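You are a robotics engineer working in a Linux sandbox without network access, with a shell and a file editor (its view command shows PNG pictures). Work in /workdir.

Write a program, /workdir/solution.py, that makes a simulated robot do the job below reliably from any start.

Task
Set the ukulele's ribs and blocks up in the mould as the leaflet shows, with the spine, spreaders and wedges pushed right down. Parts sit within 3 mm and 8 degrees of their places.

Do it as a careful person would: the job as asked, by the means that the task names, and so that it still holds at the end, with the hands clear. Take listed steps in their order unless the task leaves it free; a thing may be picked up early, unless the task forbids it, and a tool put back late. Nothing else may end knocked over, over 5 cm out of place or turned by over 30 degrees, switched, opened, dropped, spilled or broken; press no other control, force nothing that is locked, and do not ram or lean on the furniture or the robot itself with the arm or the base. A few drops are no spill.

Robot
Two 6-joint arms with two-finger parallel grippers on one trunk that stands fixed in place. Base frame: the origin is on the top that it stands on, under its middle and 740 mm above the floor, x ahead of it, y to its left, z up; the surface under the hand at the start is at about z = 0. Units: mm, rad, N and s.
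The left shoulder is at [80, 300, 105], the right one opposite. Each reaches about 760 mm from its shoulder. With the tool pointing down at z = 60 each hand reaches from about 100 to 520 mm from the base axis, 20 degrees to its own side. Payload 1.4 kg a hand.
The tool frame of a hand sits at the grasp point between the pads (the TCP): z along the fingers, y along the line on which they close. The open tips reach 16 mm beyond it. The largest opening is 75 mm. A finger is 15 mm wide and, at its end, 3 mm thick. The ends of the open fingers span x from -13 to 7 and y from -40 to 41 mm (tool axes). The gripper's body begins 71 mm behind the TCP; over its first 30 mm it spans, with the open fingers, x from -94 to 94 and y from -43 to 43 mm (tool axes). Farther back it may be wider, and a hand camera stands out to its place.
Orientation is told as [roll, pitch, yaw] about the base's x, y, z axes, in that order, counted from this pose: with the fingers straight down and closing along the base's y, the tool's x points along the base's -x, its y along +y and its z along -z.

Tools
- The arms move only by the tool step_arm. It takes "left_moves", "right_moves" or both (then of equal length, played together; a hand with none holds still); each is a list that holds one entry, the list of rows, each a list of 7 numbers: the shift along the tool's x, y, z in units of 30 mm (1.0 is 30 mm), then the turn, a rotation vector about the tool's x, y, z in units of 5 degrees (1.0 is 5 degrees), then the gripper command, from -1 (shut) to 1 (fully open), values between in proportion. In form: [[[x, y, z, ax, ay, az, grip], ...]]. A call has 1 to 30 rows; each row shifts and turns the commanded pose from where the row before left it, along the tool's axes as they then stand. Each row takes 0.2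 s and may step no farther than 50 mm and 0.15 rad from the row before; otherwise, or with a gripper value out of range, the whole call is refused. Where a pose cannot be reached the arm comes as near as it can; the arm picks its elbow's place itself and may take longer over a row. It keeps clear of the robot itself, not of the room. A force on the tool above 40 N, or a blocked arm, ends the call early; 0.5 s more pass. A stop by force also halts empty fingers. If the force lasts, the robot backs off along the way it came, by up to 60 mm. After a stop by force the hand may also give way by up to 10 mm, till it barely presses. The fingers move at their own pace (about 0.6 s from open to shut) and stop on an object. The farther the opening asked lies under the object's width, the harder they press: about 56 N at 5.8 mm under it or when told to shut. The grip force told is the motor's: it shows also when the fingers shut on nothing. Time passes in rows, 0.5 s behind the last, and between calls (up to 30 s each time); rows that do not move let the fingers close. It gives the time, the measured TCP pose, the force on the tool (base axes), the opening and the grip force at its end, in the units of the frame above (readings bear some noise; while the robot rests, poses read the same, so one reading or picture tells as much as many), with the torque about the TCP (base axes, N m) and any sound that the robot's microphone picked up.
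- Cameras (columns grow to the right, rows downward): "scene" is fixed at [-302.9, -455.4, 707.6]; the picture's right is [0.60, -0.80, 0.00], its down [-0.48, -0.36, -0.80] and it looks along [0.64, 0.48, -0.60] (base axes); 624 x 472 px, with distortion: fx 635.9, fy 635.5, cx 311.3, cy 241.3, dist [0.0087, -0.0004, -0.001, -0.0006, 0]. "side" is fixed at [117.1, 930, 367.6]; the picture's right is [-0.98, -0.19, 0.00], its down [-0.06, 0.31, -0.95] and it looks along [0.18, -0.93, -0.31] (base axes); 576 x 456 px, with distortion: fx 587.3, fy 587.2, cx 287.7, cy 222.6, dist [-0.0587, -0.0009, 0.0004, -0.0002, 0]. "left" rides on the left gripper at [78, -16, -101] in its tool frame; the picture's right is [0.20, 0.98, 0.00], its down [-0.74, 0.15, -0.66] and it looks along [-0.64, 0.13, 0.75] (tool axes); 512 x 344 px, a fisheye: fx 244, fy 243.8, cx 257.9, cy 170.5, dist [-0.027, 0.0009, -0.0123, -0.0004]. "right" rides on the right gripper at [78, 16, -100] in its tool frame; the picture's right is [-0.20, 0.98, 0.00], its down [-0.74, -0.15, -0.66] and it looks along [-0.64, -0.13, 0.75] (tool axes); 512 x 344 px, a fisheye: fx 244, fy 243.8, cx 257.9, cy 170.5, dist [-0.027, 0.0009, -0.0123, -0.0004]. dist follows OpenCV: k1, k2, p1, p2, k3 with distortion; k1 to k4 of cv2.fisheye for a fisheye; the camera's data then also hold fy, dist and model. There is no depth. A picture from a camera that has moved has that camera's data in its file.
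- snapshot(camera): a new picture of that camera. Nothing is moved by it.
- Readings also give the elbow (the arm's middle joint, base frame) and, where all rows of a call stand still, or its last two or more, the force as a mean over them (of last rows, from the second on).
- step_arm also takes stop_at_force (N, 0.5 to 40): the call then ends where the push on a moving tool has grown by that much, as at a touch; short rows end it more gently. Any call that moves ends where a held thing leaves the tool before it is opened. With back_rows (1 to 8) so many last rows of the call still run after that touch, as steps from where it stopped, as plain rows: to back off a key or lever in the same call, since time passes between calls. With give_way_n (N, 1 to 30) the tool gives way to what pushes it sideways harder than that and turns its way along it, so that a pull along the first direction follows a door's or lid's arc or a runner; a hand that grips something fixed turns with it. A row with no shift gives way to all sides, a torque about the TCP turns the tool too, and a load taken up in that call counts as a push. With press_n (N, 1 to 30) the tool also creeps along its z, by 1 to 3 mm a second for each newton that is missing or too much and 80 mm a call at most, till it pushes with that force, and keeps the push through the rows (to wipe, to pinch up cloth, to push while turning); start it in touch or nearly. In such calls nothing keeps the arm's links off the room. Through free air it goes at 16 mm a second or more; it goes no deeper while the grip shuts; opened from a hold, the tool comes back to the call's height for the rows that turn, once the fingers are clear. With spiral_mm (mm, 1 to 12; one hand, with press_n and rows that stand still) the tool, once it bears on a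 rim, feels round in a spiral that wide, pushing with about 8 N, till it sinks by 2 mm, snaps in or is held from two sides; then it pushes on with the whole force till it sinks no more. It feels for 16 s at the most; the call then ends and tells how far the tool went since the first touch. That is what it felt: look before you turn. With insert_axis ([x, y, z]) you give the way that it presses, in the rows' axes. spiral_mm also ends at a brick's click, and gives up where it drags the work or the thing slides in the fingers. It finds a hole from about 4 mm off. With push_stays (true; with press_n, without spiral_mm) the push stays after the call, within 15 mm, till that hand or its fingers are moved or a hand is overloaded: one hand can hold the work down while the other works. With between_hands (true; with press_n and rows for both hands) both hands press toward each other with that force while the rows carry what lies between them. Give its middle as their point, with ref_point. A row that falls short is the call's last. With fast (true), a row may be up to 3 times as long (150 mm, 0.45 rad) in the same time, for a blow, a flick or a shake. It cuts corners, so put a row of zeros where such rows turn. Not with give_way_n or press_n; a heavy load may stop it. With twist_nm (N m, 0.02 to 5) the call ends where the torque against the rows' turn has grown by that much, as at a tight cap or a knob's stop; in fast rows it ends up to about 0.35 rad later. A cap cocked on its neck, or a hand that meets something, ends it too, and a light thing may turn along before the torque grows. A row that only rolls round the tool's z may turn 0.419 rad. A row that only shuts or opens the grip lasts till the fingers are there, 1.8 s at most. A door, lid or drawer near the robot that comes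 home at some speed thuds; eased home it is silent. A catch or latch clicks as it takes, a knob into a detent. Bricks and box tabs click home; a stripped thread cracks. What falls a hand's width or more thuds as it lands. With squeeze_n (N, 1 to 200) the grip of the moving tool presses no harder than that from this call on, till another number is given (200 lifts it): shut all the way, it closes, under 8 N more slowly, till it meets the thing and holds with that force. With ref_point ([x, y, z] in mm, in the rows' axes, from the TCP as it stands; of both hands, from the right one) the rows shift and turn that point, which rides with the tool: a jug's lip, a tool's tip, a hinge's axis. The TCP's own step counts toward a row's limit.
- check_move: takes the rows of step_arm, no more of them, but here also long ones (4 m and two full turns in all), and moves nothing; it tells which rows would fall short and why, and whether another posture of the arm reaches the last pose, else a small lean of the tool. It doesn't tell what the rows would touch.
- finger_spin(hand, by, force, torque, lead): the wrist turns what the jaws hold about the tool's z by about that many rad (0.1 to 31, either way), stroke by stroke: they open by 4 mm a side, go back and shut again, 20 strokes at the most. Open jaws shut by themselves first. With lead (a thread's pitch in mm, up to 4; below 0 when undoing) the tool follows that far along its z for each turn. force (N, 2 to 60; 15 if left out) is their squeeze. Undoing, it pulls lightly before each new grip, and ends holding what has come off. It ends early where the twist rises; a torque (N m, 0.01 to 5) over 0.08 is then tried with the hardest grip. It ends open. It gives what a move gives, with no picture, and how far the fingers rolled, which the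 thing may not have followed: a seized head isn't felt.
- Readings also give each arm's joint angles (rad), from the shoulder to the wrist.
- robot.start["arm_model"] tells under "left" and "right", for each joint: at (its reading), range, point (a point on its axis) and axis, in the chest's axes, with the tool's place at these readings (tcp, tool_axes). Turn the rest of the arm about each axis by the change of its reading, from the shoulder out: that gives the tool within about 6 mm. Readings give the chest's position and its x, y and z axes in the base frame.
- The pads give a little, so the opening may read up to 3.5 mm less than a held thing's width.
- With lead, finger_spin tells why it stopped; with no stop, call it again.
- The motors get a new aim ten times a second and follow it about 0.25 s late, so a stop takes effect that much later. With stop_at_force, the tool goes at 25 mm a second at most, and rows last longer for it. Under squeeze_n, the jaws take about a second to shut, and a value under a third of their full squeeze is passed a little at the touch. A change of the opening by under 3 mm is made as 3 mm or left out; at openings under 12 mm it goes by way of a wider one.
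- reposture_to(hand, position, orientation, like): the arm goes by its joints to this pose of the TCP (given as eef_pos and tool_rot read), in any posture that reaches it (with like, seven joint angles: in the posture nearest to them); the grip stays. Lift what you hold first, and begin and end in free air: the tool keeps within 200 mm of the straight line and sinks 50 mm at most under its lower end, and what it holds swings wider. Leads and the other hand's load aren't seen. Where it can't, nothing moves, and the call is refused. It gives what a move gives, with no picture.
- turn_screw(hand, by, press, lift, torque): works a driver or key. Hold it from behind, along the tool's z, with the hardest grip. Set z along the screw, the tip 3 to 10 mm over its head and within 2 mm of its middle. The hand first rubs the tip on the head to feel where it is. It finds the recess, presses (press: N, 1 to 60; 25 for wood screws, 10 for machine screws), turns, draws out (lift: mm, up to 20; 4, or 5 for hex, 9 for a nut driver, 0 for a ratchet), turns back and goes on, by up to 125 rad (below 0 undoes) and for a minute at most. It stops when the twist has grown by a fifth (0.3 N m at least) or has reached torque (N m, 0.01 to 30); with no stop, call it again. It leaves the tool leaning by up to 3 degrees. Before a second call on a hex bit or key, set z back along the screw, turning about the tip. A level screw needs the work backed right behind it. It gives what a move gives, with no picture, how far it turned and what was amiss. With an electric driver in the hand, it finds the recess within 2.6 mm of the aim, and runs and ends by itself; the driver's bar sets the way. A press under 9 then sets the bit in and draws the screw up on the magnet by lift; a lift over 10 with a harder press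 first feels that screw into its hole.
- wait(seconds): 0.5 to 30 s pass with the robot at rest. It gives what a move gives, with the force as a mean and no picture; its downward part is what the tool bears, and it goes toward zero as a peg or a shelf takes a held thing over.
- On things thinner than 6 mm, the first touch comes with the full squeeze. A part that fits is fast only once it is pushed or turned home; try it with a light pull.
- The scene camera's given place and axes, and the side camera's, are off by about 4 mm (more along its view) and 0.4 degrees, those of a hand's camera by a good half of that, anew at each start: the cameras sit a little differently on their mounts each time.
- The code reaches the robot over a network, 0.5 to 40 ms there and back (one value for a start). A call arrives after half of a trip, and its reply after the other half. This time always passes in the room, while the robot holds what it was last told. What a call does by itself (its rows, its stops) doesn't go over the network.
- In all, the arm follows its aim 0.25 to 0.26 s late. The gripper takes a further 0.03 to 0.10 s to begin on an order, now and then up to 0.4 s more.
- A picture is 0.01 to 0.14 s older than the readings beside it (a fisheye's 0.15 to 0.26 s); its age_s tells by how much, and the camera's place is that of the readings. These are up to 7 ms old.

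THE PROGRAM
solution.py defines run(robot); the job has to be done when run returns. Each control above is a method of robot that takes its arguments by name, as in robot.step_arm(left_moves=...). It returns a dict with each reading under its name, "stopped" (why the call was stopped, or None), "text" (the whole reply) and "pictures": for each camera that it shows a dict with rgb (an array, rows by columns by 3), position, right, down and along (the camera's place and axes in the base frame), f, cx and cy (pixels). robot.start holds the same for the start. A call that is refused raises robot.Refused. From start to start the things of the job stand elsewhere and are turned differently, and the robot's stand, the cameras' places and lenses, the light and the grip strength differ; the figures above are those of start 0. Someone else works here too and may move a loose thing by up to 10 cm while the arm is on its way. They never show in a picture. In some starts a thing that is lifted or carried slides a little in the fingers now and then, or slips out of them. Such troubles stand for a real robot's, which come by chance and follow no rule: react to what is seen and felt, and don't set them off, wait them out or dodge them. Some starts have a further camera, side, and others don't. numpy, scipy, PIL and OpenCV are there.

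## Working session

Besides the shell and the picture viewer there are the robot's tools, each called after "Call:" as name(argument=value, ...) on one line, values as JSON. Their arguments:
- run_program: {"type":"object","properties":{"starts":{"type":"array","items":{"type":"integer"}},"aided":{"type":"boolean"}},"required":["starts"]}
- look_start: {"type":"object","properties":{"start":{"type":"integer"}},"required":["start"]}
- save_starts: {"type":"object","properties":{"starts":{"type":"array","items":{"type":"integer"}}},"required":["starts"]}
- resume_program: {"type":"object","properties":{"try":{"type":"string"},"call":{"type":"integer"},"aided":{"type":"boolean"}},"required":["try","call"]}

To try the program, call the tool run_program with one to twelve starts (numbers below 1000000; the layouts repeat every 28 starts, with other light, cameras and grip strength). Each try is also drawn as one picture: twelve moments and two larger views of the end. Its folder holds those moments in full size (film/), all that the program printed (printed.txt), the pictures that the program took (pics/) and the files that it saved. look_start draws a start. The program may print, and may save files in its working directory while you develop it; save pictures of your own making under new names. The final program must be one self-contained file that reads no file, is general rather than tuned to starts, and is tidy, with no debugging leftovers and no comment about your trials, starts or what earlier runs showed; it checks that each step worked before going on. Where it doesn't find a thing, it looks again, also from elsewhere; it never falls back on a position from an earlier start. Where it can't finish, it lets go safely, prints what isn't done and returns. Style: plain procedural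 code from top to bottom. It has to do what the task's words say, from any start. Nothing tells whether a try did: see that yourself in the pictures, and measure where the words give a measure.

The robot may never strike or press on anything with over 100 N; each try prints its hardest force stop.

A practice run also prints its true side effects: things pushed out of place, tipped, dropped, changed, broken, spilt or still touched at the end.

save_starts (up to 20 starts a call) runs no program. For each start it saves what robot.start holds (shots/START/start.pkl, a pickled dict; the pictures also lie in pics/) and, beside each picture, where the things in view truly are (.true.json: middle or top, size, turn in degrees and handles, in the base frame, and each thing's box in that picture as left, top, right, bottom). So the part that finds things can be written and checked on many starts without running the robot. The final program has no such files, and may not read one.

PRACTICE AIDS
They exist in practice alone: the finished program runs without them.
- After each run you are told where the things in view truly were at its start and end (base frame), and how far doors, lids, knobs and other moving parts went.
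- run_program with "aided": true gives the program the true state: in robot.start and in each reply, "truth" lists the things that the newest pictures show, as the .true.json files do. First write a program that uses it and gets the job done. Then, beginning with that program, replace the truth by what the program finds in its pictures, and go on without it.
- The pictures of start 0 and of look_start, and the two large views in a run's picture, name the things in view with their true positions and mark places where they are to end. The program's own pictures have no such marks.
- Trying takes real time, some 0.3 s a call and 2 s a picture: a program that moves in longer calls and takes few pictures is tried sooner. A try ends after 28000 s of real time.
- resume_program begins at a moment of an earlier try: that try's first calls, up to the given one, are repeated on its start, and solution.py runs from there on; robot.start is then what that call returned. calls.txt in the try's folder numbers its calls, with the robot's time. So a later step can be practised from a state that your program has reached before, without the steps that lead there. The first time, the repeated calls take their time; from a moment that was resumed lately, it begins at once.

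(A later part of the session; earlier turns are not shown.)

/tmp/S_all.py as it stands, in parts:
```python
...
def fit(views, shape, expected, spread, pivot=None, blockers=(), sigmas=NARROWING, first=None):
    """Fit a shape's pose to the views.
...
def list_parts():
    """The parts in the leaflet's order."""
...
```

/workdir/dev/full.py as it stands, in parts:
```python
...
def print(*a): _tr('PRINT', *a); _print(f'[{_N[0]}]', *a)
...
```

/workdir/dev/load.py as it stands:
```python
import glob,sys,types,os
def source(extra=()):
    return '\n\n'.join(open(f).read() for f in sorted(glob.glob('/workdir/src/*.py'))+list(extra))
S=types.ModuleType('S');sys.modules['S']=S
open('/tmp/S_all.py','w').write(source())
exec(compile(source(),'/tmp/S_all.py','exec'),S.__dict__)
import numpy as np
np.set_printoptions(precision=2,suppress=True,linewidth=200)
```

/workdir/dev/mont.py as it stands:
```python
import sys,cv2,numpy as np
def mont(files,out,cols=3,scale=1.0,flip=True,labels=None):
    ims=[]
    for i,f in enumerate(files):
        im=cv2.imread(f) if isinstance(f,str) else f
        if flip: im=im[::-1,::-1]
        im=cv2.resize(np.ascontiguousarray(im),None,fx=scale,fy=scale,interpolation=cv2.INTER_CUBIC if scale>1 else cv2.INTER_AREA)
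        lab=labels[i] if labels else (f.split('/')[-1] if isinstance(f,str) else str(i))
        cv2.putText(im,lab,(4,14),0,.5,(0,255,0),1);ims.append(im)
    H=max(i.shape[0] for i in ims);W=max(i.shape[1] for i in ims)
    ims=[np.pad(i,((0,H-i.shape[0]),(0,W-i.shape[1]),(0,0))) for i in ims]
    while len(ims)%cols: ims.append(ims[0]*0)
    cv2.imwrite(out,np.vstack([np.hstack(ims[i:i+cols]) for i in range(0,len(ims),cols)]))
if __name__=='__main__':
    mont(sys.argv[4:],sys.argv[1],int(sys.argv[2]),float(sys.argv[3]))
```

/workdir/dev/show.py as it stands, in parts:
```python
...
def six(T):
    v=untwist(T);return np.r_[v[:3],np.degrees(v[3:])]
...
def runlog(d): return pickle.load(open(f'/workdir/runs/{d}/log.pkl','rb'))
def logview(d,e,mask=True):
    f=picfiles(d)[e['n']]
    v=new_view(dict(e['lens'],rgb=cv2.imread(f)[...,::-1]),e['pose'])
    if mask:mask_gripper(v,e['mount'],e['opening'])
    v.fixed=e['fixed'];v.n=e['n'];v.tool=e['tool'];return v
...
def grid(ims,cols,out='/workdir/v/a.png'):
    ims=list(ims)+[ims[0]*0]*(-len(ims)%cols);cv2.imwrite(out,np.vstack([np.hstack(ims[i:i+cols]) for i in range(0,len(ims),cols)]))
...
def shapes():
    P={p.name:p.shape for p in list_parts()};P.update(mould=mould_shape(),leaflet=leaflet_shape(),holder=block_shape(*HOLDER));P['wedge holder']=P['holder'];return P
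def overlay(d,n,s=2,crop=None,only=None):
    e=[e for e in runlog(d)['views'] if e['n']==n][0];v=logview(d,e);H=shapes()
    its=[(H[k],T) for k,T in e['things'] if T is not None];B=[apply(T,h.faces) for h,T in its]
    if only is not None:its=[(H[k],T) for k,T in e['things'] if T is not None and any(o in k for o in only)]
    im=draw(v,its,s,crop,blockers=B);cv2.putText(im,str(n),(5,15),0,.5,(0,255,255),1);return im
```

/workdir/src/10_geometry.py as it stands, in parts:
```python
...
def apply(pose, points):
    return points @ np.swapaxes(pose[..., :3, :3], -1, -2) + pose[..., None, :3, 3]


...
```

```bash
cd /workdir; cut -c1-220 runs/026_start3/trace.txt | head -190
```

```text
[53] FOUND [('left rib', (0, 191, 0, 0.66)), ('right rib', (-9, -200, 1, 0.63)), ('neck block', (-78, -154, -115, 0.68)), ('tail block', (-255, 130, -43, 0.61)), ('spine', (-53, -329, 8, 0.54)), ('long spreader', (195, 2
[53] == checkpoint t 125.7 left rib
[53] PLAN left rib right cost 1.8 tilt 0 tcp [-6.5 12.5 56.8] open 23 w 2.6 src [ -0. 191.   0.] tgt [ 0. 50. 14.  0.]
[64]    watch  -0.6 139.9  30.6  -0.3  -0.4  -4.7 q0.82/413 op1.8 [-1  0 -3] ih 
[64] TAKEN left rib off plan  -2.4  -0.1   1.2   0.1   0.2  -4.2 op 1.8
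[66]    watch  -0.2   0.4  44.5   0.4   0.3   0.3 q0.74/574 op1.8 [-1  0  1] ih 
[66]   gate rise 35.6 aside [ 1.5 -3. ]
[68]    watch   1.8  -3.2  45.0   0.1  -1.9  -0.8 q0.75/576 op1.8 [6 2 2] ih 
[70]    watch   2.0  -3.4  43.9   0.1  -1.9   0.1 q0.73/582 op1.8 [5 0 2] ih 
[72]    watch   1.6  -2.9  33.5  -0.2  -2.2  -0.2 q0.76/594 op1.8 [5 0 1] ih 
[75]    watch  -0.8  -1.0  34.5  -0.2  -0.4   0.2 q0.78/575 op1.8 [-4 -2  1] ih 
[75]   -> FAILED
[76]   gate rise 35.6 aside [ 1.1 -3.4]
[78]    watch  -1.2  -3.5  43.9   0.1  -1.6   0.3 q0.73/582 op1.8 [5 3 2] ih 
[80]    watch   2.0  -2.7  42.7   0.2  -2.2  -0.3 q0.75/583 op1.8 [5 3 1] ih 
[82]    watch   1.9  -3.9  43.4  -0.0  -2.1  -0.0 q0.74/580 op1.8 [ 0  1 -3] ih 
[84]    watch   0.5  -4.6  33.1  -0.1  -2.0   0.4 q0.73/596 op1.8 [-1  0  2] ih 
[87]    watch  -1.0  -0.8  27.7  -0.6   0.1   0.0 q0.80/587 op1.8 [-5 -2 -3] ih 
[87]   -> passed
[90]    watch  -0.4   0.5  -0.4   0.2   0.1  -0.3 q0.82/557 op1.8 [ 6 -2  4] ih 
[94] LETGO q0.74/134  -0.3  50.2  13.9  -0.1   0.2  -0.2
[94] SEATED left rib  -0.3   0.2   0.0   0.0   0.0  -0.2 t 198.2
[94] == checkpoint t 198.2 right rib
[94] PLAN right rib right cost 1.9 tilt 0 tcp [ -6.5 -12.5  56.8] open 23 w 2.6 src [  -9. -200.    1.] tgt [  0. -50.  14.   0.]
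[106]    watch  -7.5 -152.7  29.4  -0.1  -0.8   2.7 q0.72/508 op1.5 [ 1  1 -2] ih 
[106] TAKEN right rib off plan  -1.7  -0.9  -0.4  -0.0   0.0   2.1 op 1.5
[108]    watch  -1.2   3.4  65.6   0.5  -0.0  -0.2 q0.75/579 op1.5 [-4 -2 -3] ih 
[108]   gate rise 54.8 aside [ 1.5 -3.5]
[110]    watch   0.4  -4.5  62.1  -0.3  -1.6   0.2 q0.76/594 op1.5 [5 2 2] ih 
[112]    watch   2.4  -4.6  61.7  -0.2  -2.1  -0.2 q0.75/587 op1.5 [5 1 1] ih 
[114]    watch   1.7  -5.0  53.4  -0.3  -2.1  -0.1 q0.76/588 op1.5 [5 1 1] ih 
[114]   -> passed
[114]   gate rise 35.6 aside [ 1.5 -0.3]
[116]    watch   0.7  -0.6  42.2  -0.2  -1.7  -0.4 q0.74/587 op1.5 [ 0 -2  1] ih 
[118]    watch   0.6  -0.2  37.5  -0.2  -1.7   0.1 q0.75/575 op1.5 [2 1 9] ih 
[121]    watch  -0.7   2.0  29.8   0.5   0.2  -0.0 q0.73/557 op1.5 [-4  0 -2] ih 
[121]   -> passed
[124]    watch   0.3  -1.3   1.0  -1.0  -0.4  -0.2 q0.73/457 op1.5 [6 5 6] ih 
[128] LETGO q0.63/84   0.1 -51.1  15.1  -0.7  -0.5  -0.2
[128] SEATED right rib   0.1  -1.1   0.0   0.0   0.0  -0.2 t 237.5
[128] == checkpoint t 237.5 neck block
[128] PLAN neck block right cost 2.6 tilt 16 tcp [-0.  -5.5 71.1] open 58 w 38.0 src [ -78. -154. -115.] tgt [106.   0.  10. -90.]
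[138]    watch -183.2 -155.3  33.9  -0.2  -0.1 -24.7 q0.69/429 op36.9 [ 1 -1 -3] ih 
[138] TAKEN neck block off plan   0.3  -1.3   0.9  -0.0  -0.1   0.1 op 36.9
[140]    watch  -1.1  -0.5  71.7   0.5  -0.2   0.2 q0.68/366 op36.9 [-6 -1 -4] ih 
[140]   gate rise 59.6 aside [-5.  2.]
[142]    watch  -5.4   1.7  64.8   3.1  -6.0   0.0 q0.70/382 op36.9 [4 2 2] ih 
[144]    watch  -4.1   1.2  54.6   3.1  -6.5  -0.2 q0.71/394 op36.9 [6 0 1] ih 
[144]   -> passed
[144]   gate rise 4.8 aside [-0.5  2.5]
[146]    watch  -0.7   2.1   9.1   2.7  -5.8  -0.2 q0.69/369 op36.9 [1 0 2] ih 
[148]    watch   1.7   1.8   4.5   2.8  -6.3   0.5 q0.64/367 op36.9 [0 0 8] ih 
[151]    watch  -0.7  -0.8  -0.4  -0.2   0.0  -0.0 q0.64/357 op36.9 [-4 -1  2] ih 
[151]   -> passed
[154]    watch  -0.2  -0.7  -0.5  -0.2  -0.1  -0.1 q0.64/365 op36.9 [ 3  1 12] ih 
[158] LETGO q0.68/135 105.7  -0.5   9.7   0.5  -0.3 -90.4
[158] SEATED neck block  -0.3  -0.5   0.0   0.0   0.0  -0.4 t 275.7
[158] == checkpoint t 275.7 tail block
[158] PLAN tail block right cost 1.8 tilt 0 tcp [ 0.   3.  53.4] open 50 w 30.0 src [-255.  130.  -43.] tgt [-107.    0.   10.  -90.]
[170]    watch -146.9 131.9  34.5   0.3  -0.4  45.7 q0.72/481 op29.1 [-1  1 -3] ih 
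[170] TAKEN tail block off plan   0.1  -0.8   0.5   0.2  -0.0  -0.1 op 29.1
[172]    watch  -0.5  -2.3  70.5  -0.8  -0.2   0.4 q0.75/530 op29.1 [-4  0 -3] ih 
[172]   gate rise 59.6 aside [5. 2.]
[174]    watch   7.4   1.9  65.0   3.1   5.3   0.3 q0.72/552 op28.8 [-4  1 -2] ih 
[176]    watch   4.8   1.7  54.6   3.1   5.8   0.3 q0.71/536 op28.8 [0 1 3] ih 
[176]   -> passed
[176]   gate rise 4.8 aside [0.5 2.5]
[178]    watch   1.3   1.7   9.7   3.0   5.9  -0.2 q0.74/474 op28.8 [ 0 -1  2] ih 
[180]    watch  -2.1   2.1   5.4   3.0   6.9   0.4 q0.76/461 op28.8 [ 4 -2 10] ih 
[183]    watch  -0.2  -0.2   0.2   0.1  -0.2  -0.2 q0.79/449 op28.8 [3 2 5] ih 
[183]   -> passed
[186]    watch  -0.1  -0.3   0.2  -0.0  -0.5   0.2 q0.78/449 op28.8 [ 2  4 14] ih 
[190] LETGO q0.60/62 -106.8  -0.0   9.3   0.1   0.4 -89.8
[190] SEATED tail block   0.2  -0.0   0.0   0.0   0.0   0.1 t 318.9
[190] == checkpoint t 318.9 spine
[190] PLAN spine right cost 1.1 tilt 0 tcp [-4.   0.  29.6] open 38 w 18.0 src [ -53. -329.    8.] tgt [-0.  0. 10.  0.]
[202]    watch -50.3 -328.4  31.6   0.2  -0.4   7.3 q0.72/219 op17.4 [ 0  1 -4] ih 
[202] TAKEN spine off plan   0.1  -0.3   0.3   0.3  -0.1   0.4 op 17.4
[204]    watch  -1.6   4.5  78.9   0.6   0.7   0.3 q0.69/451 op17.4 [-1  1  1] ih 
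[204]   gate rise 4.8 aside [2.5 2.5]
[206]    watch   3.7   1.3   9.5   6.2  -0.7   0.4 q0.67/371 op17.4 [0 1 1] ih 
[208]    watch   3.4   1.9   8.9   6.8  -0.6  -0.2 q0.67/371 op17.4 [ 5  1 -2] ih 
[210]    watch   3.2   1.8   3.1   6.9  -0.6   0.1 q0.68/357 op17.4 [1 0 4] ih 
[214]    watch  -0.4  -0.9  -1.0   0.1  -0.1   0.5 q0.70/355 op17.4 [-2  0  2] ih 
[214]   -> passed
[217]    watch  -0.6  -0.8  -1.3  -0.1   0.4   0.5 q0.71/355 op17.4 [-5 -1 11] ih 
[221] LETGO q0.59/224  -0.5  -0.6   8.2   0.6  -1.0   0.1
[221] SEATED spine   0.0  -0.6   0.0   0.0   0.0   0.1 t 362.6
[221] == checkpoint t 362.6 long spreader
[221] PLAN long spreader left cost 4.1 tilt 40 tcp [25.8 -0.  34.2] open 36 w 16.0 src [ 195.  265. -173.] tgt [-60.   0.  14.  90.]
[235]    watch 253.7 266.8  26.4   0.1   1.3 -83.3 q0.00/0 FREE op15.3 [ 0 -1 -4] ih 
[235] TAKEN long spreader off plan  -0.5  -0.4   0.3  -0.2  -0.2  -0.2 op 15.3
[238]    watch  -6.8  -0.2  58.1   1.1   0.2  -1.3 q0.64/834 op15.3 [-5  5 -3] ih 
[238]   gate rise 54.8 aside [0. 0.]
[240]    watch  -1.9   2.6  58.0   0.6   0.9   0.5 q0.64/809 op15.3 [ 4 -8  1] ih 
[242]    watch   1.4   2.3  57.1   0.5  -0.5  -0.3 q0.65/798 op15.3 [ 4 -7  2] ih 
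[244]    watch   0.5   1.4  57.7   0.1   0.2   0.5 q0.65/796 op15.3 [ 4 -7  0] ih 
[246]    watch   1.1   0.9  49.5   0.0  -0.3  -0.2 q0.65/741 op15.3 [ 5 -7  1] ih 
[246]   -> passed
[246]   gate rise 34.8 aside [0. 0.]
[248]    watch   0.1   0.9  40.7   0.0   0.4   0.5 q0.63/702 op15.3 [ 4 -6  0] ih 
[250]    watch   0.7   0.7  38.2  -0.0  -0.2  -0.2 q0.63/688 op15.3 [ 4 -6  2] ih 
[252]    watch  -0.5   0.5  28.1  -0.2   0.4   0.3 q0.66/602 op15.3 [ 0 -1  1] ih 
[252]   -> passed
[252]   gate rise 17.3 aside [1.8 0. ]
[254]    watch   1.0   0.4  23.3   0.1  -6.7  -0.7 q0.68/556 op15.3 [ 5 -7  1] ih 
[256]    watch   0.9   0.2  19.2  -0.0  -6.8   0.2 q0.67/511 op15.3 [0 0 2] ih 
[258]    watch   1.0   0.4  17.9   0.1  -6.6  -0.4 q0.67/485 op15.3 [-5  7 -2] ih 
[260]    watch   1.0   0.8  18.0   0.4  -6.7  -0.7 q0.65/504 op15.3 [-4  4 -1] ih 
[262]    watch   1.0  -0.2  15.8   0.0  -6.1   0.1 q0.67/466 op15.3 [ 0 -2  3] ih 
[265]    watch  -1.8   0.8   1.0   0.9   0.4  -0.1 q0.67/411 op15.3 [-4  5  0] ih 
[265]   -> passed
[268]    watch  -0.9   0.9  -0.2   0.2  -0.2  -0.6 q0.65/391 op15.3 [-2 -1  6] ih 
[272] LETGO q0.81/93 -59.6   0.4  14.9  -0.2   0.3  89.1
[272] SEATED long spreader  -0.1   0.4   0.0   0.0   0.0  -0.9 t 430.7
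[272] == checkpoint t 430.7 short spreader
[272] PLAN short spreader right cost 2.6 tilt 0 tcp [20.   0.  36.3] open 36 w 16.0 src [-198. -240.  -19.] tgt [22.  0. 14. 90.]
[286]    watch -220.5 -240.1  29.0  -0.7   0.1  69.6 q0.75/417 op15.0 [ 0  0 -2] ih 
[286] TAKEN short spreader off plan  -1.6  -0.2  -1.2   0.1   0.1  -0.1 op 15.0
[288]    watch  -1.3  -0.8  65.3   0.4   0.4   0.2 q0.60/1231 op15.0 [-4 -1 -2] ih 
[288]   gate rise 54.8 aside [0. 0.]
[290]    watch   0.4  -2.2  57.9  -0.3   0.0  -0.1 q0.59/1235 op15.0 [ 0 -1  2] ih 
[292]    watch   0.3  -1.1  57.5   0.1  -0.3  -0.2 q0.59/1242 op15.0 [5 1 2] ih 
[294]    watch   0.3   0.0  49.5   0.2  -0.1  -0.2 q0.58/1246 op15.0 [ 0 -1  2] ih 
[294]   -> passed
[294]   gate rise 34.8 aside [0. 0.]
[296]    watch  -0.5  -0.3  38.1   0.1   0.2  -0.1 q0.57/1266 op15.0 [0 0 2] ih 
[298]    watch  -0.5  -0.6  28.4  -0.0  -0.0  -0.0 q0.57/1253 op15.0 [ 0 -1  1] ih 
[298]   -> passed
[298]   gate rise 17.3 aside [1.8 0. ]
[300]    watch   3.4   0.2  21.8  -0.1  -6.7   0.1 q0.57/1256 op15.0 [5 1 0] ih 
[302]    watch   3.0  -0.0  12.4  -0.2  -6.9   0.1 q0.56/1236 op15.0 [ 0 -1  1] ih 
[305]    watch  -1.0  -0.4   5.2   0.2   0.8   0.3 q0.57/1202 op15.0 [-4 -1 -1] ih 
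[305]   -> passed
[308]    watch  -0.3  -1.5   3.5  -0.2   0.1  -0.1 q0.60/1202 op15.0 [ 1 -1 18] ih 
[310]    watch  -0.2  -1.5   3.1  -0.2   0.1  -0.1 q0.60/1200 op15.0 [ 1 -3 30] ih 
[310] PRINT Trouble with the short spreader: it does not go right down.
[313]    watch -220.9 -242.4  29.6  -0.2  -0.2  70.2 q0.76/414 op15.0 [0 0 2] ih 
[315]    watch -219.1 -239.1  -5.4   0.1  -0.2  71.3 q0.75/294 op15.0 [-2  0  2] ih 
[320] LETGO q0.80/106 -198.0 -239.7  -1.8   0.4  -0.6 -18.7
[320] PLAN short spreader right cost 2.6 tilt 0 tcp [20.   0.  36.3] open 36 w 16.0 src [-198. -240.  -19.] tgt [22.  0. 14. 90.]
[332]    watch -218.3 -241.9  29.7  -0.6  -0.4  71.1 q0.77/426 op15.0 [-1  0 -4] ih 
[332] TAKEN short spreader off plan  -0.9  -0.1   0.4   0.1  -0.3  -0.4 op 15.0
[334]    watch  -2.2   2.5  65.4   0.9   1.0   0.4 q0.64/1216 op15.0 [-5 -3 -3] ih 
[334]   gate rise 54.8 aside [0. 0.]
[336]    watch  -0.9  -0.8  59.9   0.0   0.0   0.0 q0.65/1241 op15.0 [5 2 1] ih 
[338]    watch   0.7  -1.1  49.1  -0.1  -0.5  -0.0 q0.64/1248 op15.0 [ 0 -1  1] ih 
[338]   -> passed
[338]   gate rise 34.8 aside [0. 0.]
[340]    watch  -0.5  -0.7  38.8  -0.1  -0.0  -0.0 q0.63/1271 op15.0 [ 1 -1  2] ih 
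[342]    watch   0.1  -0.3  29.2  -0.0  -0.1  -0.0 q0.62/1265 op15.0 [ 0 -1  2] ih 
[342]   -> passed
[342]   gate rise 17.3 aside [1.8 0. ]
[344]    watch   1.1  -1.4  23.9   0.1  -6.6   0.1 q0.63/1272 op15.0 [4 2 0] ih 
[346]    watch   1.6  -1.4  20.6  -0.1  -6.7  -0.2 q0.62/1262 op15.0 [ 0 -1  1] ih 
[348]    watch   1.6  -1.4  19.5  -0.2  -6.6  -0.1 q0.62/1264 op15.0 [-6 -2 -2] ih 
[350]    watch   1.6  -1.2  19.4  -0.2  -6.6  -0.1 q0.59/1264 op15.0 [-6 -2 -2] ih 
[352]    watch   5.8  -0.4  16.4  -0.7  -7.5   0.5 q0.58/1244 op15.0 [-1  1  6] ih 
[355]    watch  -1.5  -1.1   6.3   0.4   1.4  -0.1 q0.61/1199 op15.0 [-5 -1 -2] ih 
[355]   -> passed
[358]    watch  -0.3  -1.4   4.8  -0.0  -0.2  -0.3 q0.61/1198 op15.0 [ 1 -1 21] ih 
[360]    watch  -0.2  -1.4   4.5  -0.0  -0.2  -0.3 q0.61/1198 op15.0 [ 0 -2 32] ih 
[360] PRINT Trouble with the short spreader: it does not go right down.
[364]    watch -215.9 -246.1  29.8  -1.2  -0.2  71.0 q0.74/401 op15.0 [-2  4 -2] ih 
[366]    watch -217.2 -238.2  -6.7   0.1  -0.3  72.1 q0.73/299 op15.0 [-1 -1  2] ih 
[368]    watch -221.9 -238.9  -6.9   0.3   0.3  71.3 q0.75/278 op15.0 [ 4 -2  0] ih 
[373] LETGO q0.79/114 -199.1 -238.9  -1.9   0.5  -0.3 -19.1
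[373] PLAN short spreader right cost 2.6 tilt 0 tcp [20.   0.  36.3] open 36 w 16.0 src [-199. -239.  -19.] tgt [22.  0. 14. 90.]
[385]    watch -219.0 -242.3  28.8  -1.1  -0.4  70.7 q0.74/416 op15.0 [ 0 -1 -3] ih 
[385] TAKEN short spreader off plan  -0.7  -0.1   0.3   0.0  -0.1  -0.4 op 15.0
[387]    watch  -0.9   1.0  67.2   0.6   0.4   0.3 q0.63/1236 op15.0 [-5 -2 -4] ih 
[387]   gate rise 54.8 aside [0. 0.]
[389]    watch  -1.3  -1.9  56.9  -0.2   0.3   0.2 q0.62/1243 op15.0 [1 0 2] ih 
[391]    watch   2.5  -0.3  59.5   0.0  -0.5  -0.0 q0.62/1240 op15.0 [-5 -3 -1] ih 
[393]    watch  -0.5  -1.2  58.1  -0.2   0.1  -0.2 q0.61/1250 op15.0 [ 1 -1  1] ih 
[395]    watch   0.1  -0.4  49.8   0.1  -0.1  -0.2 q0.61/1248 op15.0 [ 0 -1  2] ih 
[395]   -> passed
[395]   gate rise 34.8 aside [0. 0.]
[397]    watch  -0.7  -0.5  38.1   0.1   0.1   0.2 q0.60/1259 op15.0 [-1  0  2] ih 
[399]    watch   0.6  -1.2  29.6  -0.0  -0.3  -0.0 q0.62/1266 op15.0 [ 0 -1  2] ih 
[399]   -> passed
[399]   gate rise 17.3 aside [1.8 0. ]
[401]    watch   2.5  -0.6  24.9   0.2  -7.2  -0.1 q0.61/1265 op15.0 [4 0 1] ih 
[403]    watch   3.1  -0.9  19.4  -0.1  -7.0  -0.3 q0.61/1254 op15.0 [0 0 1] ih 
[405]    watch   2.7  -1.0  12.3  -0.3  -6.7   0.2 q0.62/1240 op15.0 [0 0 2] ih 
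[408]    watch  -1.4  -1.0   4.9   0.6   0.9  -0.1 q0.61/1196 op15.0 [-3 -2 -2] ih 
[408]   -> passed
[411]    watch  -0.6  -1.3   4.0   0.2  -0.2  -0.2 q0.61/1190 op15.0 [ 0  0 18] ih 
[413]    watch  -0.5  -1.4   3.8   0.1  -0.1  -0.2 q0.61/1191 op15.0 [ 0 -3 28] ih 
[413] PRINT Trouble with the short spreader: it does not go right down.
```

```bash
cd /workdir; sed -n '190,400p' runs/026_start3/trace.txt | grep -v "watch" | cut -c1-200; grep -B6 -A3 "did not stay" runs/026_start3/trace.txt | cut -c1-200; cd dev; python3 -c "
from show import *
d='026_start3'
grid([overlay(d,n,2,only=['short']) for n in (305,310)]+[overlay(d,n,2,only=[]) for n in (305,310)],2)
"
```

```text
[413] PRINT Trouble with the short spreader: it does not go right down.
[423] LETGO q0.72/121 -199.4 -238.7  -1.8   0.3  -0.5 -19.1
[423] PLAN short spreader right cost 2.6 tilt 0 tcp [20.   0.  36.3] open 36 w 16.0 src [-199. -239.  -19.] tgt [22.  0. 14. 90.]
[435] TAKEN short spreader off plan  -0.8  -0.2   0.3   0.0  -0.1  -0.3 op 15.0
[437]   gate rise 54.8 aside [0. 0.]
[441]   -> passed
[441]   gate rise 34.8 aside [0. 0.]
[447]   -> passed
[447]   gate rise 17.3 aside [1.8 0. ]
[460]   -> passed
[465] PRINT Trouble with the short spreader: it does not go right down.
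[475] LETGO q0.79/115 -197.7 -238.5  -1.9   0.1  -0.7 -19.1
[475] PLAN short spreader right cost 2.6 tilt 0 tcp [20.   0.  36.3] open 36 w 16.0 src [-198. -239.  -19.] tgt [22.  0. 14. 90.]
[487] TAKEN short spreader off plan  -0.6  -0.2  -0.0  -0.0  -0.2  -0.3 op 15.0
[489]   gate rise 54.8 aside [0. 0.]
[495]   -> passed
[495]   gate rise 34.8 aside [0. 0.]
[503]   -> passed
[503]   gate rise 17.3 aside [1.8 0. ]
[512]   -> passed
[517] PRINT Trouble with the short spreader: it does not go right down.
[529] LETGO q0.79/114 -198.0 -237.2  -2.0   0.2  -0.5 -19.3
[529] PLAN short spreader right cost 2.6 tilt 0 tcp [20.   0.  36.3] open 36 w 16.0 src [-198. -237.  -19.] tgt [22.  0. 14. 90.]
[541] TAKEN short spreader off plan   0.7  -0.2  -0.2  -0.1  -0.1  -0.3 op 15.0
[543]   gate rise 54.8 aside [0. 0.]
[547]   -> passed
[547]   gate rise 34.8 aside [0. 0.]
[555]   -> passed
[555]   gate rise 17.3 aside [1.8 0. ]
[564]   -> passed
[573] LETGO q0.67/105  23.1  -1.4  17.0  -1.5  -0.9  89.8
[577] PRINT Trouble with the short spreader: it did not stay in its place.
[577] PLAN short spreader right cost 2.8 tilt 0 tcp [20.   0.  48.3] open 36 w 16.0 src [24. -0. 90.] tgt [22.  0. 14. 90.]
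[587] TAKEN short spreader off plan   0.3  -1.0  -1.2  -0.0   0.2   0.5 op 14.7
[589]   gate rise 54.8 aside [0. 0.]
[599]   -> FAILED
[600]   gate rise 54.8 aside [-0.3  0.1]
[606]   -> passed
[606]   gate rise 34.8 aside [0. 0.]
[610]   -> passed
[610]   gate rise 17.3 aside [1.8 0. ]
[623]   -> passed
[628] PRINT Trouble with the short spreader: it does not go right down.
[638] LETGO q0.68/131 -127.3 -228.4   1.1  -0.5  -0.4  46.1
[638] PRINT Stopping: the short spreader could not be set in its place.
[639] PRINT Not done: short spreader, medium spreader, neck wedge, tail wedge
[561]    watch   2.4  -0.0  12.5  -0.1  -6.7   0.5 q0.61/1247 op15.0 [-1  0  2] ih 
[564]    watch  -1.4  -1.2   5.9   0.3   0.8  -0.3 q0.60/1203 op15.0 [-3 -1 -2] ih 
[564]   -> passed
[567]    watch  -0.6  -1.5   2.4  -0.2   0.3  -0.0 q0.60/1195 op15.0 [ 1  0 21] ih 
[569]    watch  -0.4  -1.5   2.1  -0.2   0.2  -0.2 q0.60/1192 op15.0 [ 2 -2 29] ih 
[573] LETGO q0.67/105  23.1  -1.4  17.0  -1.5  -0.9  89.8
[577] PRINT Trouble with the short spreader: it did not stay in its place.
[577] PLAN short spreader right cost 2.8 tilt 0 tcp [20.   0.  48.3] open 36 w 16.0 src [24. -0. 90.] tgt [22.  0. 14. 90.]
[587]    watch   5.3   3.0  65.6  -0.0   0.2   0.5 q0.66/1269 op14.7 [ 0  0 -4] ih 
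[587] TAKEN short spreader off plan   0.3  -1.0  -1.2  -0.0   0.2   0.5 op 14.7
```

View /workdir/v/a.png

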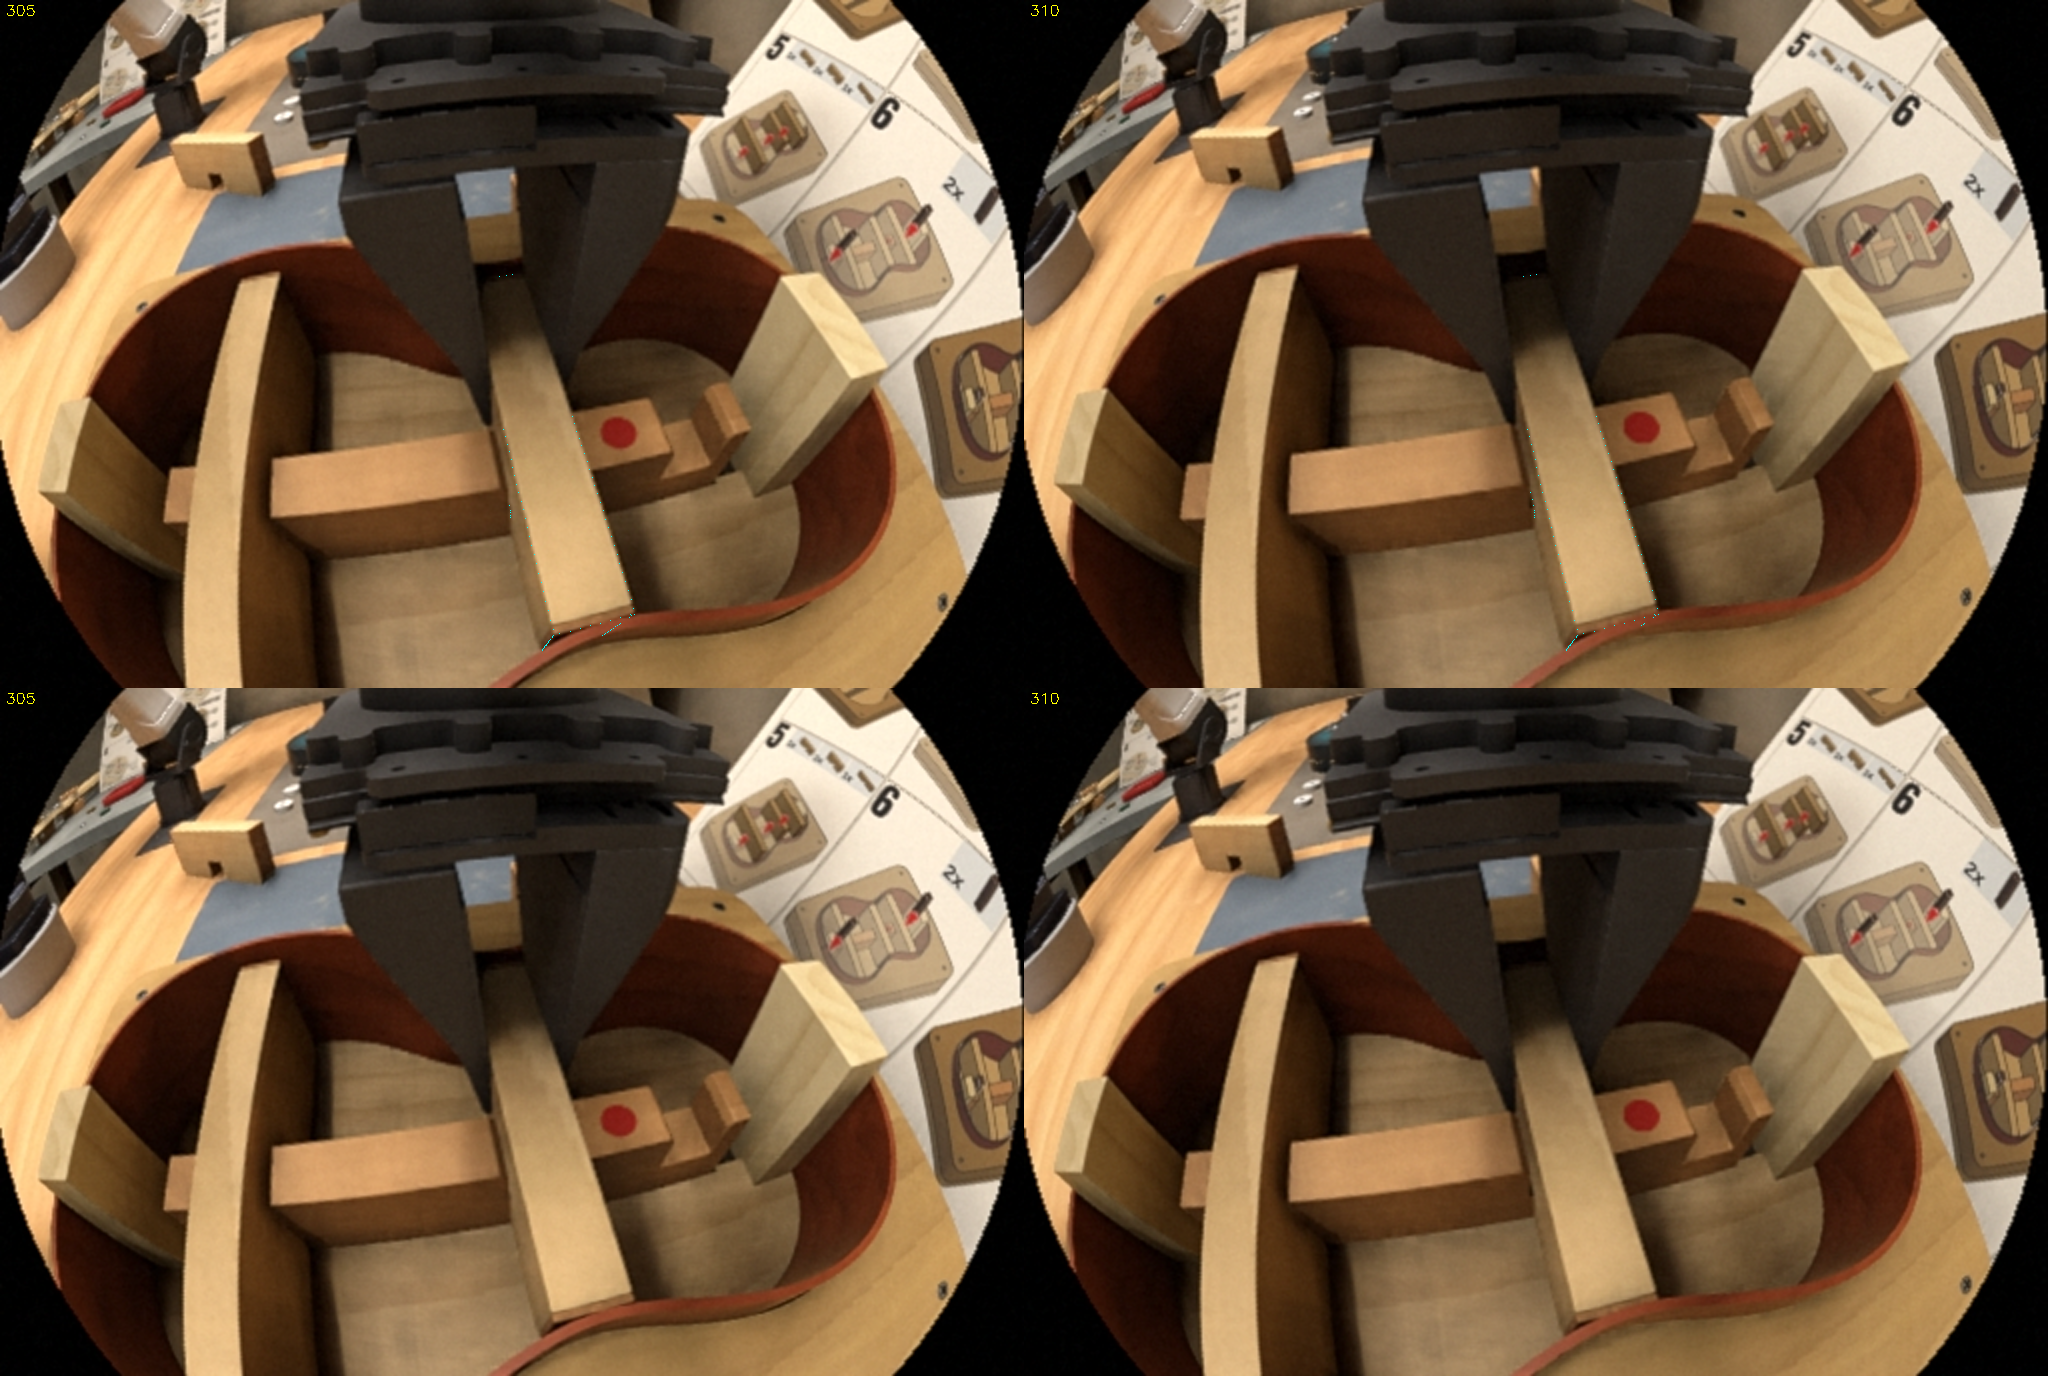

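```bash
cd /workdir/dev; python3 -c "
from show import *
d='026_start3'
print([ (e['n'],e['arm']) for e in runlog(d)['views'] if 568<e['n']<590])
ns=[e['n'] for e in runlog(d)['views'] if 570<e['n']<578]
grid([overlay(d,n,3,crop=(100,60,420,300),only=['short']) for n in ns],2)
"
```

```text
[(569, 'right'), (573, 'right'), (575, 'right'), (577, 'right'), (579, 'right'), (581, 'right'), (585, 'right'), (587, 'right'), (589, 'right')]
```

View /workdir/v/a.png

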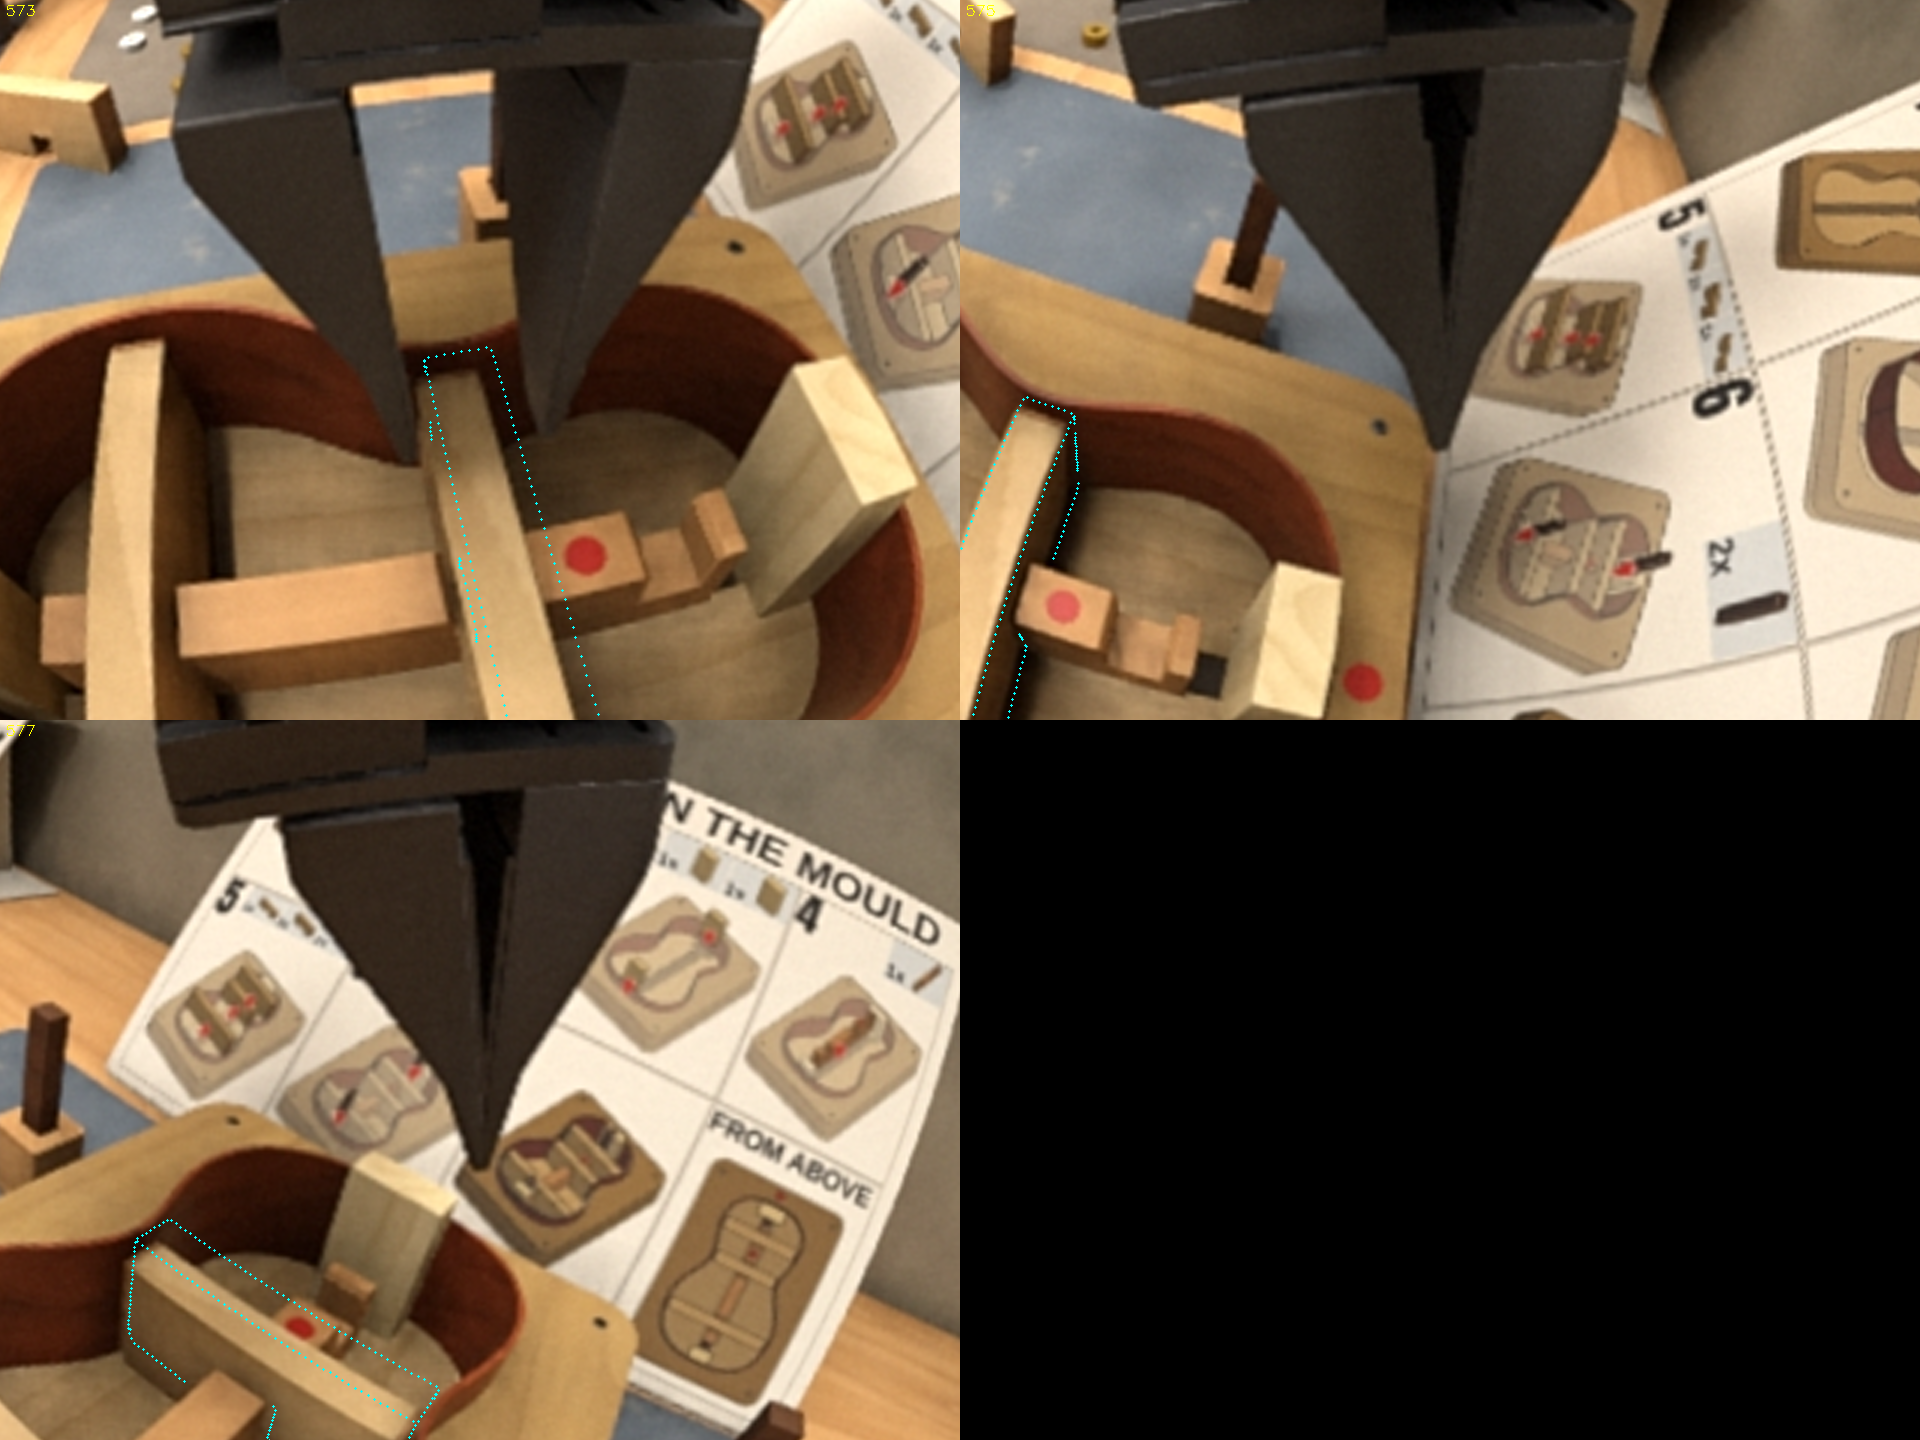

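```bash
cd /workdir/dev; cat > t40.py <<'EOF'
from show import *
np.set_printoptions(precision=2,suppress=True,linewidth=200)
d='026_start3';L=runlog(d);E={e['n']:e for e in L['views']};H=shapes()
P={p.name:p for p in list_parts()};p=P['short spreader']
def B(n): return [apply(T,H[k].faces) for k,T in E[n]['things'] if T is not None and k!=p.name]
for ns in ([573],[575],[577],[573,575,577],[305],[308],[310],[569]):
    V=[logview(d,E[n]) for n in ns]
    bel=dict(E[ns[0]]['things'])[p.name]
    for st in (p.goal,bel):
        f=fit(V,p.shape,st,np.array([3,3,4,.03,.03,.03]),blockers=B(ns[0]))
        print(ns,six(st),'->',six(f.pose),round(f.quality,2),round(f.count))
for m in L['moves']:
    if 560<m['n']<573 or 300<m['n']<312: print(m['n'],m['tool'][:3,3],m['F'],m['op'],(m['cmd']-m['q'])*1000)
EOF
python3 t40.py
```

```text
[573] [22.5  0.  14.4  0.   0.  90. ] -> [22.11  0.08 14.34  0.19  0.12 89.76] 0.8 109
[573] [25.94 -1.04 23.32 -0.89 -0.82 89.69] -> [21.95  0.65 25.54  0.18 -2.42 91.05] 0.47 100
[575] [22.5  0.  14.4  0.   0.  90. ] -> [22.17 -0.54 15.43  0.29 -0.16 89.78] 0.79 159
[575] [25.94 -1.04 23.32 -0.89 -0.82 89.69] -> [23.49  1.05 22.19  1.27 -0.39 89.5 ] 0.65 160
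[577] [22.5  0.  14.4  0.   0.  90. ] -> [22.41 -0.09 14.49 -0.2  -0.3  89.79] 0.74 182
[577] [25.94 -1.04 23.32 -0.89 -0.82 89.69] -> [24.69  0.5  27.27  1.63  0.95 90.32] 0.38 201
[573, 575, 577] [22.5  0.  14.4  0.   0.  90. ] -> [22.12 -0.22 14.66 -0.03  0.05 89.81] 0.78 451
[573, 575, 577] [25.94 -1.04 23.32 -0.89 -0.82 89.69] -> [24.19 -0.57 27.75  1.54  0.59 89.77] 0.35 485
[305] [22.5  0.  14.4  0.   0.  90. ] -> [21.7  -0.89 18.7   0.11  1.06 90.13] 0.72 79
[305] [21.47 -0.45 19.65  0.74  0.49 90.3 ] -> [21.61 -0.17 19.58  0.76  0.27 90.32] 0.73 75
[308] [22.5  0.  14.4  0.   0.  90. ] -> [22.39 -0.98 17.7  -0.11 -0.06 89.95] 0.7 75
[308] [22.22 -1.47 17.93 -0.15  0.22 89.89] -> [22.33 -1.15 17.86 -0.2   0.09 89.91] 0.71 74
[310] [22.5  0.  14.4  0.   0.  90. ] -> [22.54  0.15 16.68 -0.71  0.71 89.69] 0.71 79
[310] [22.3  -1.5  17.5  -0.09  0.21 89.86] -> [22.47 -1.09 17.42 -0.16 -0.03 89.89] 0.71 74
[569] [22.5  0.  14.4  0.   0.  90. ] -> [22.46  0.25 15.95 -0.6   0.64 89.77] 0.72 78
[569] [22.12 -1.53 16.5  -0.01  0.35 89.84] -> [22.17 -0.88 16.68  0.02  0.33 89.86] 0.68 74
301 [20.27 21.54 64.11] [-0.3, -0.9, 1.1] 15.0 [ 12.37  15.52  17.23 -24.72  15.87  14.82]
303 [19.24 21.77 61.49] [6.6, 0.9, 0.0] 15.0 [ 13.85 -27.01  26.18  32.79 -38.54  25.79]
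304 [20.77 19.71 57.69] [-4.0, -0.6, -1.0] 15.0 [ -1.43  25.97 -18.77  61.93 -27.49   2.74]
306 [21.7  20.95 55.13] [0.6, -1.3, 8.7] 15.0 [ 15.3   35.68  32.08 -37.28   5.55  13.23]
307 [21.73 20.6  53.95] [1.2, -1.1, 18.4] 15.0 [ 14.99  73.26  58.26 -49.89 -30.43 -13.13]
309 [19.04 19.95 49.01] [0.7, -3.1, 29.7] 15.0 [  16.24  115.87   88.94  -70.27 -121.13  -12.42]
311 [21.55 20.37 94.16] [0.7, 0.1, -3.8] 15.0 [ 14.46 -33.54 -20.42  19.85  -9.2   -5.51]
562 [19.64 19.27 61.62] [7.3, 0.6, 0.0] 15.0 [ 17.81 -22.67  31.54  29.37   1.51  35.07]
563 [21.79 17.72 57.1 ] [-3.4, -0.9, -2.2] 15.0 [ -1.98  17.91   3.9   43.01 -24.27   6.49]
565 [21.45 18.26 53.45] [0.2, 0.1, 7.8] 15.0 [ 19.65  30.1   48.83 -53.96   7.81  16.37]
566 [21.34 18.33 51.97] [1.4, 0.0, 20.6] 15.0 [ 19.17  68.87  72.07 -63.28 -26.48 -11.37]
568 [19.14 17.58 47.31] [1.6, -2.3, 29.3] 15.0 [  20.32  112.57  101.76  -82.85 -117.49   19.72]
570 [25.06 18.35 59.77] [1.3, -2.7, 8.8] 15.0 [ 17.57  23.84  40.9  -36.15 -20.98  16.67]
571 [24.39 18.07 58.39] [1.4, -2.4, 6.6] 24.0 [ 16.73  24.58  33.86 -30.55 -22.83  15.82]
572 [ 24.46  17.78 106.69] [1.0, -0.8, -3.2] 24.0 [ 18.95 -36.57  -0.37   3.89 -12.15  18.22]
```

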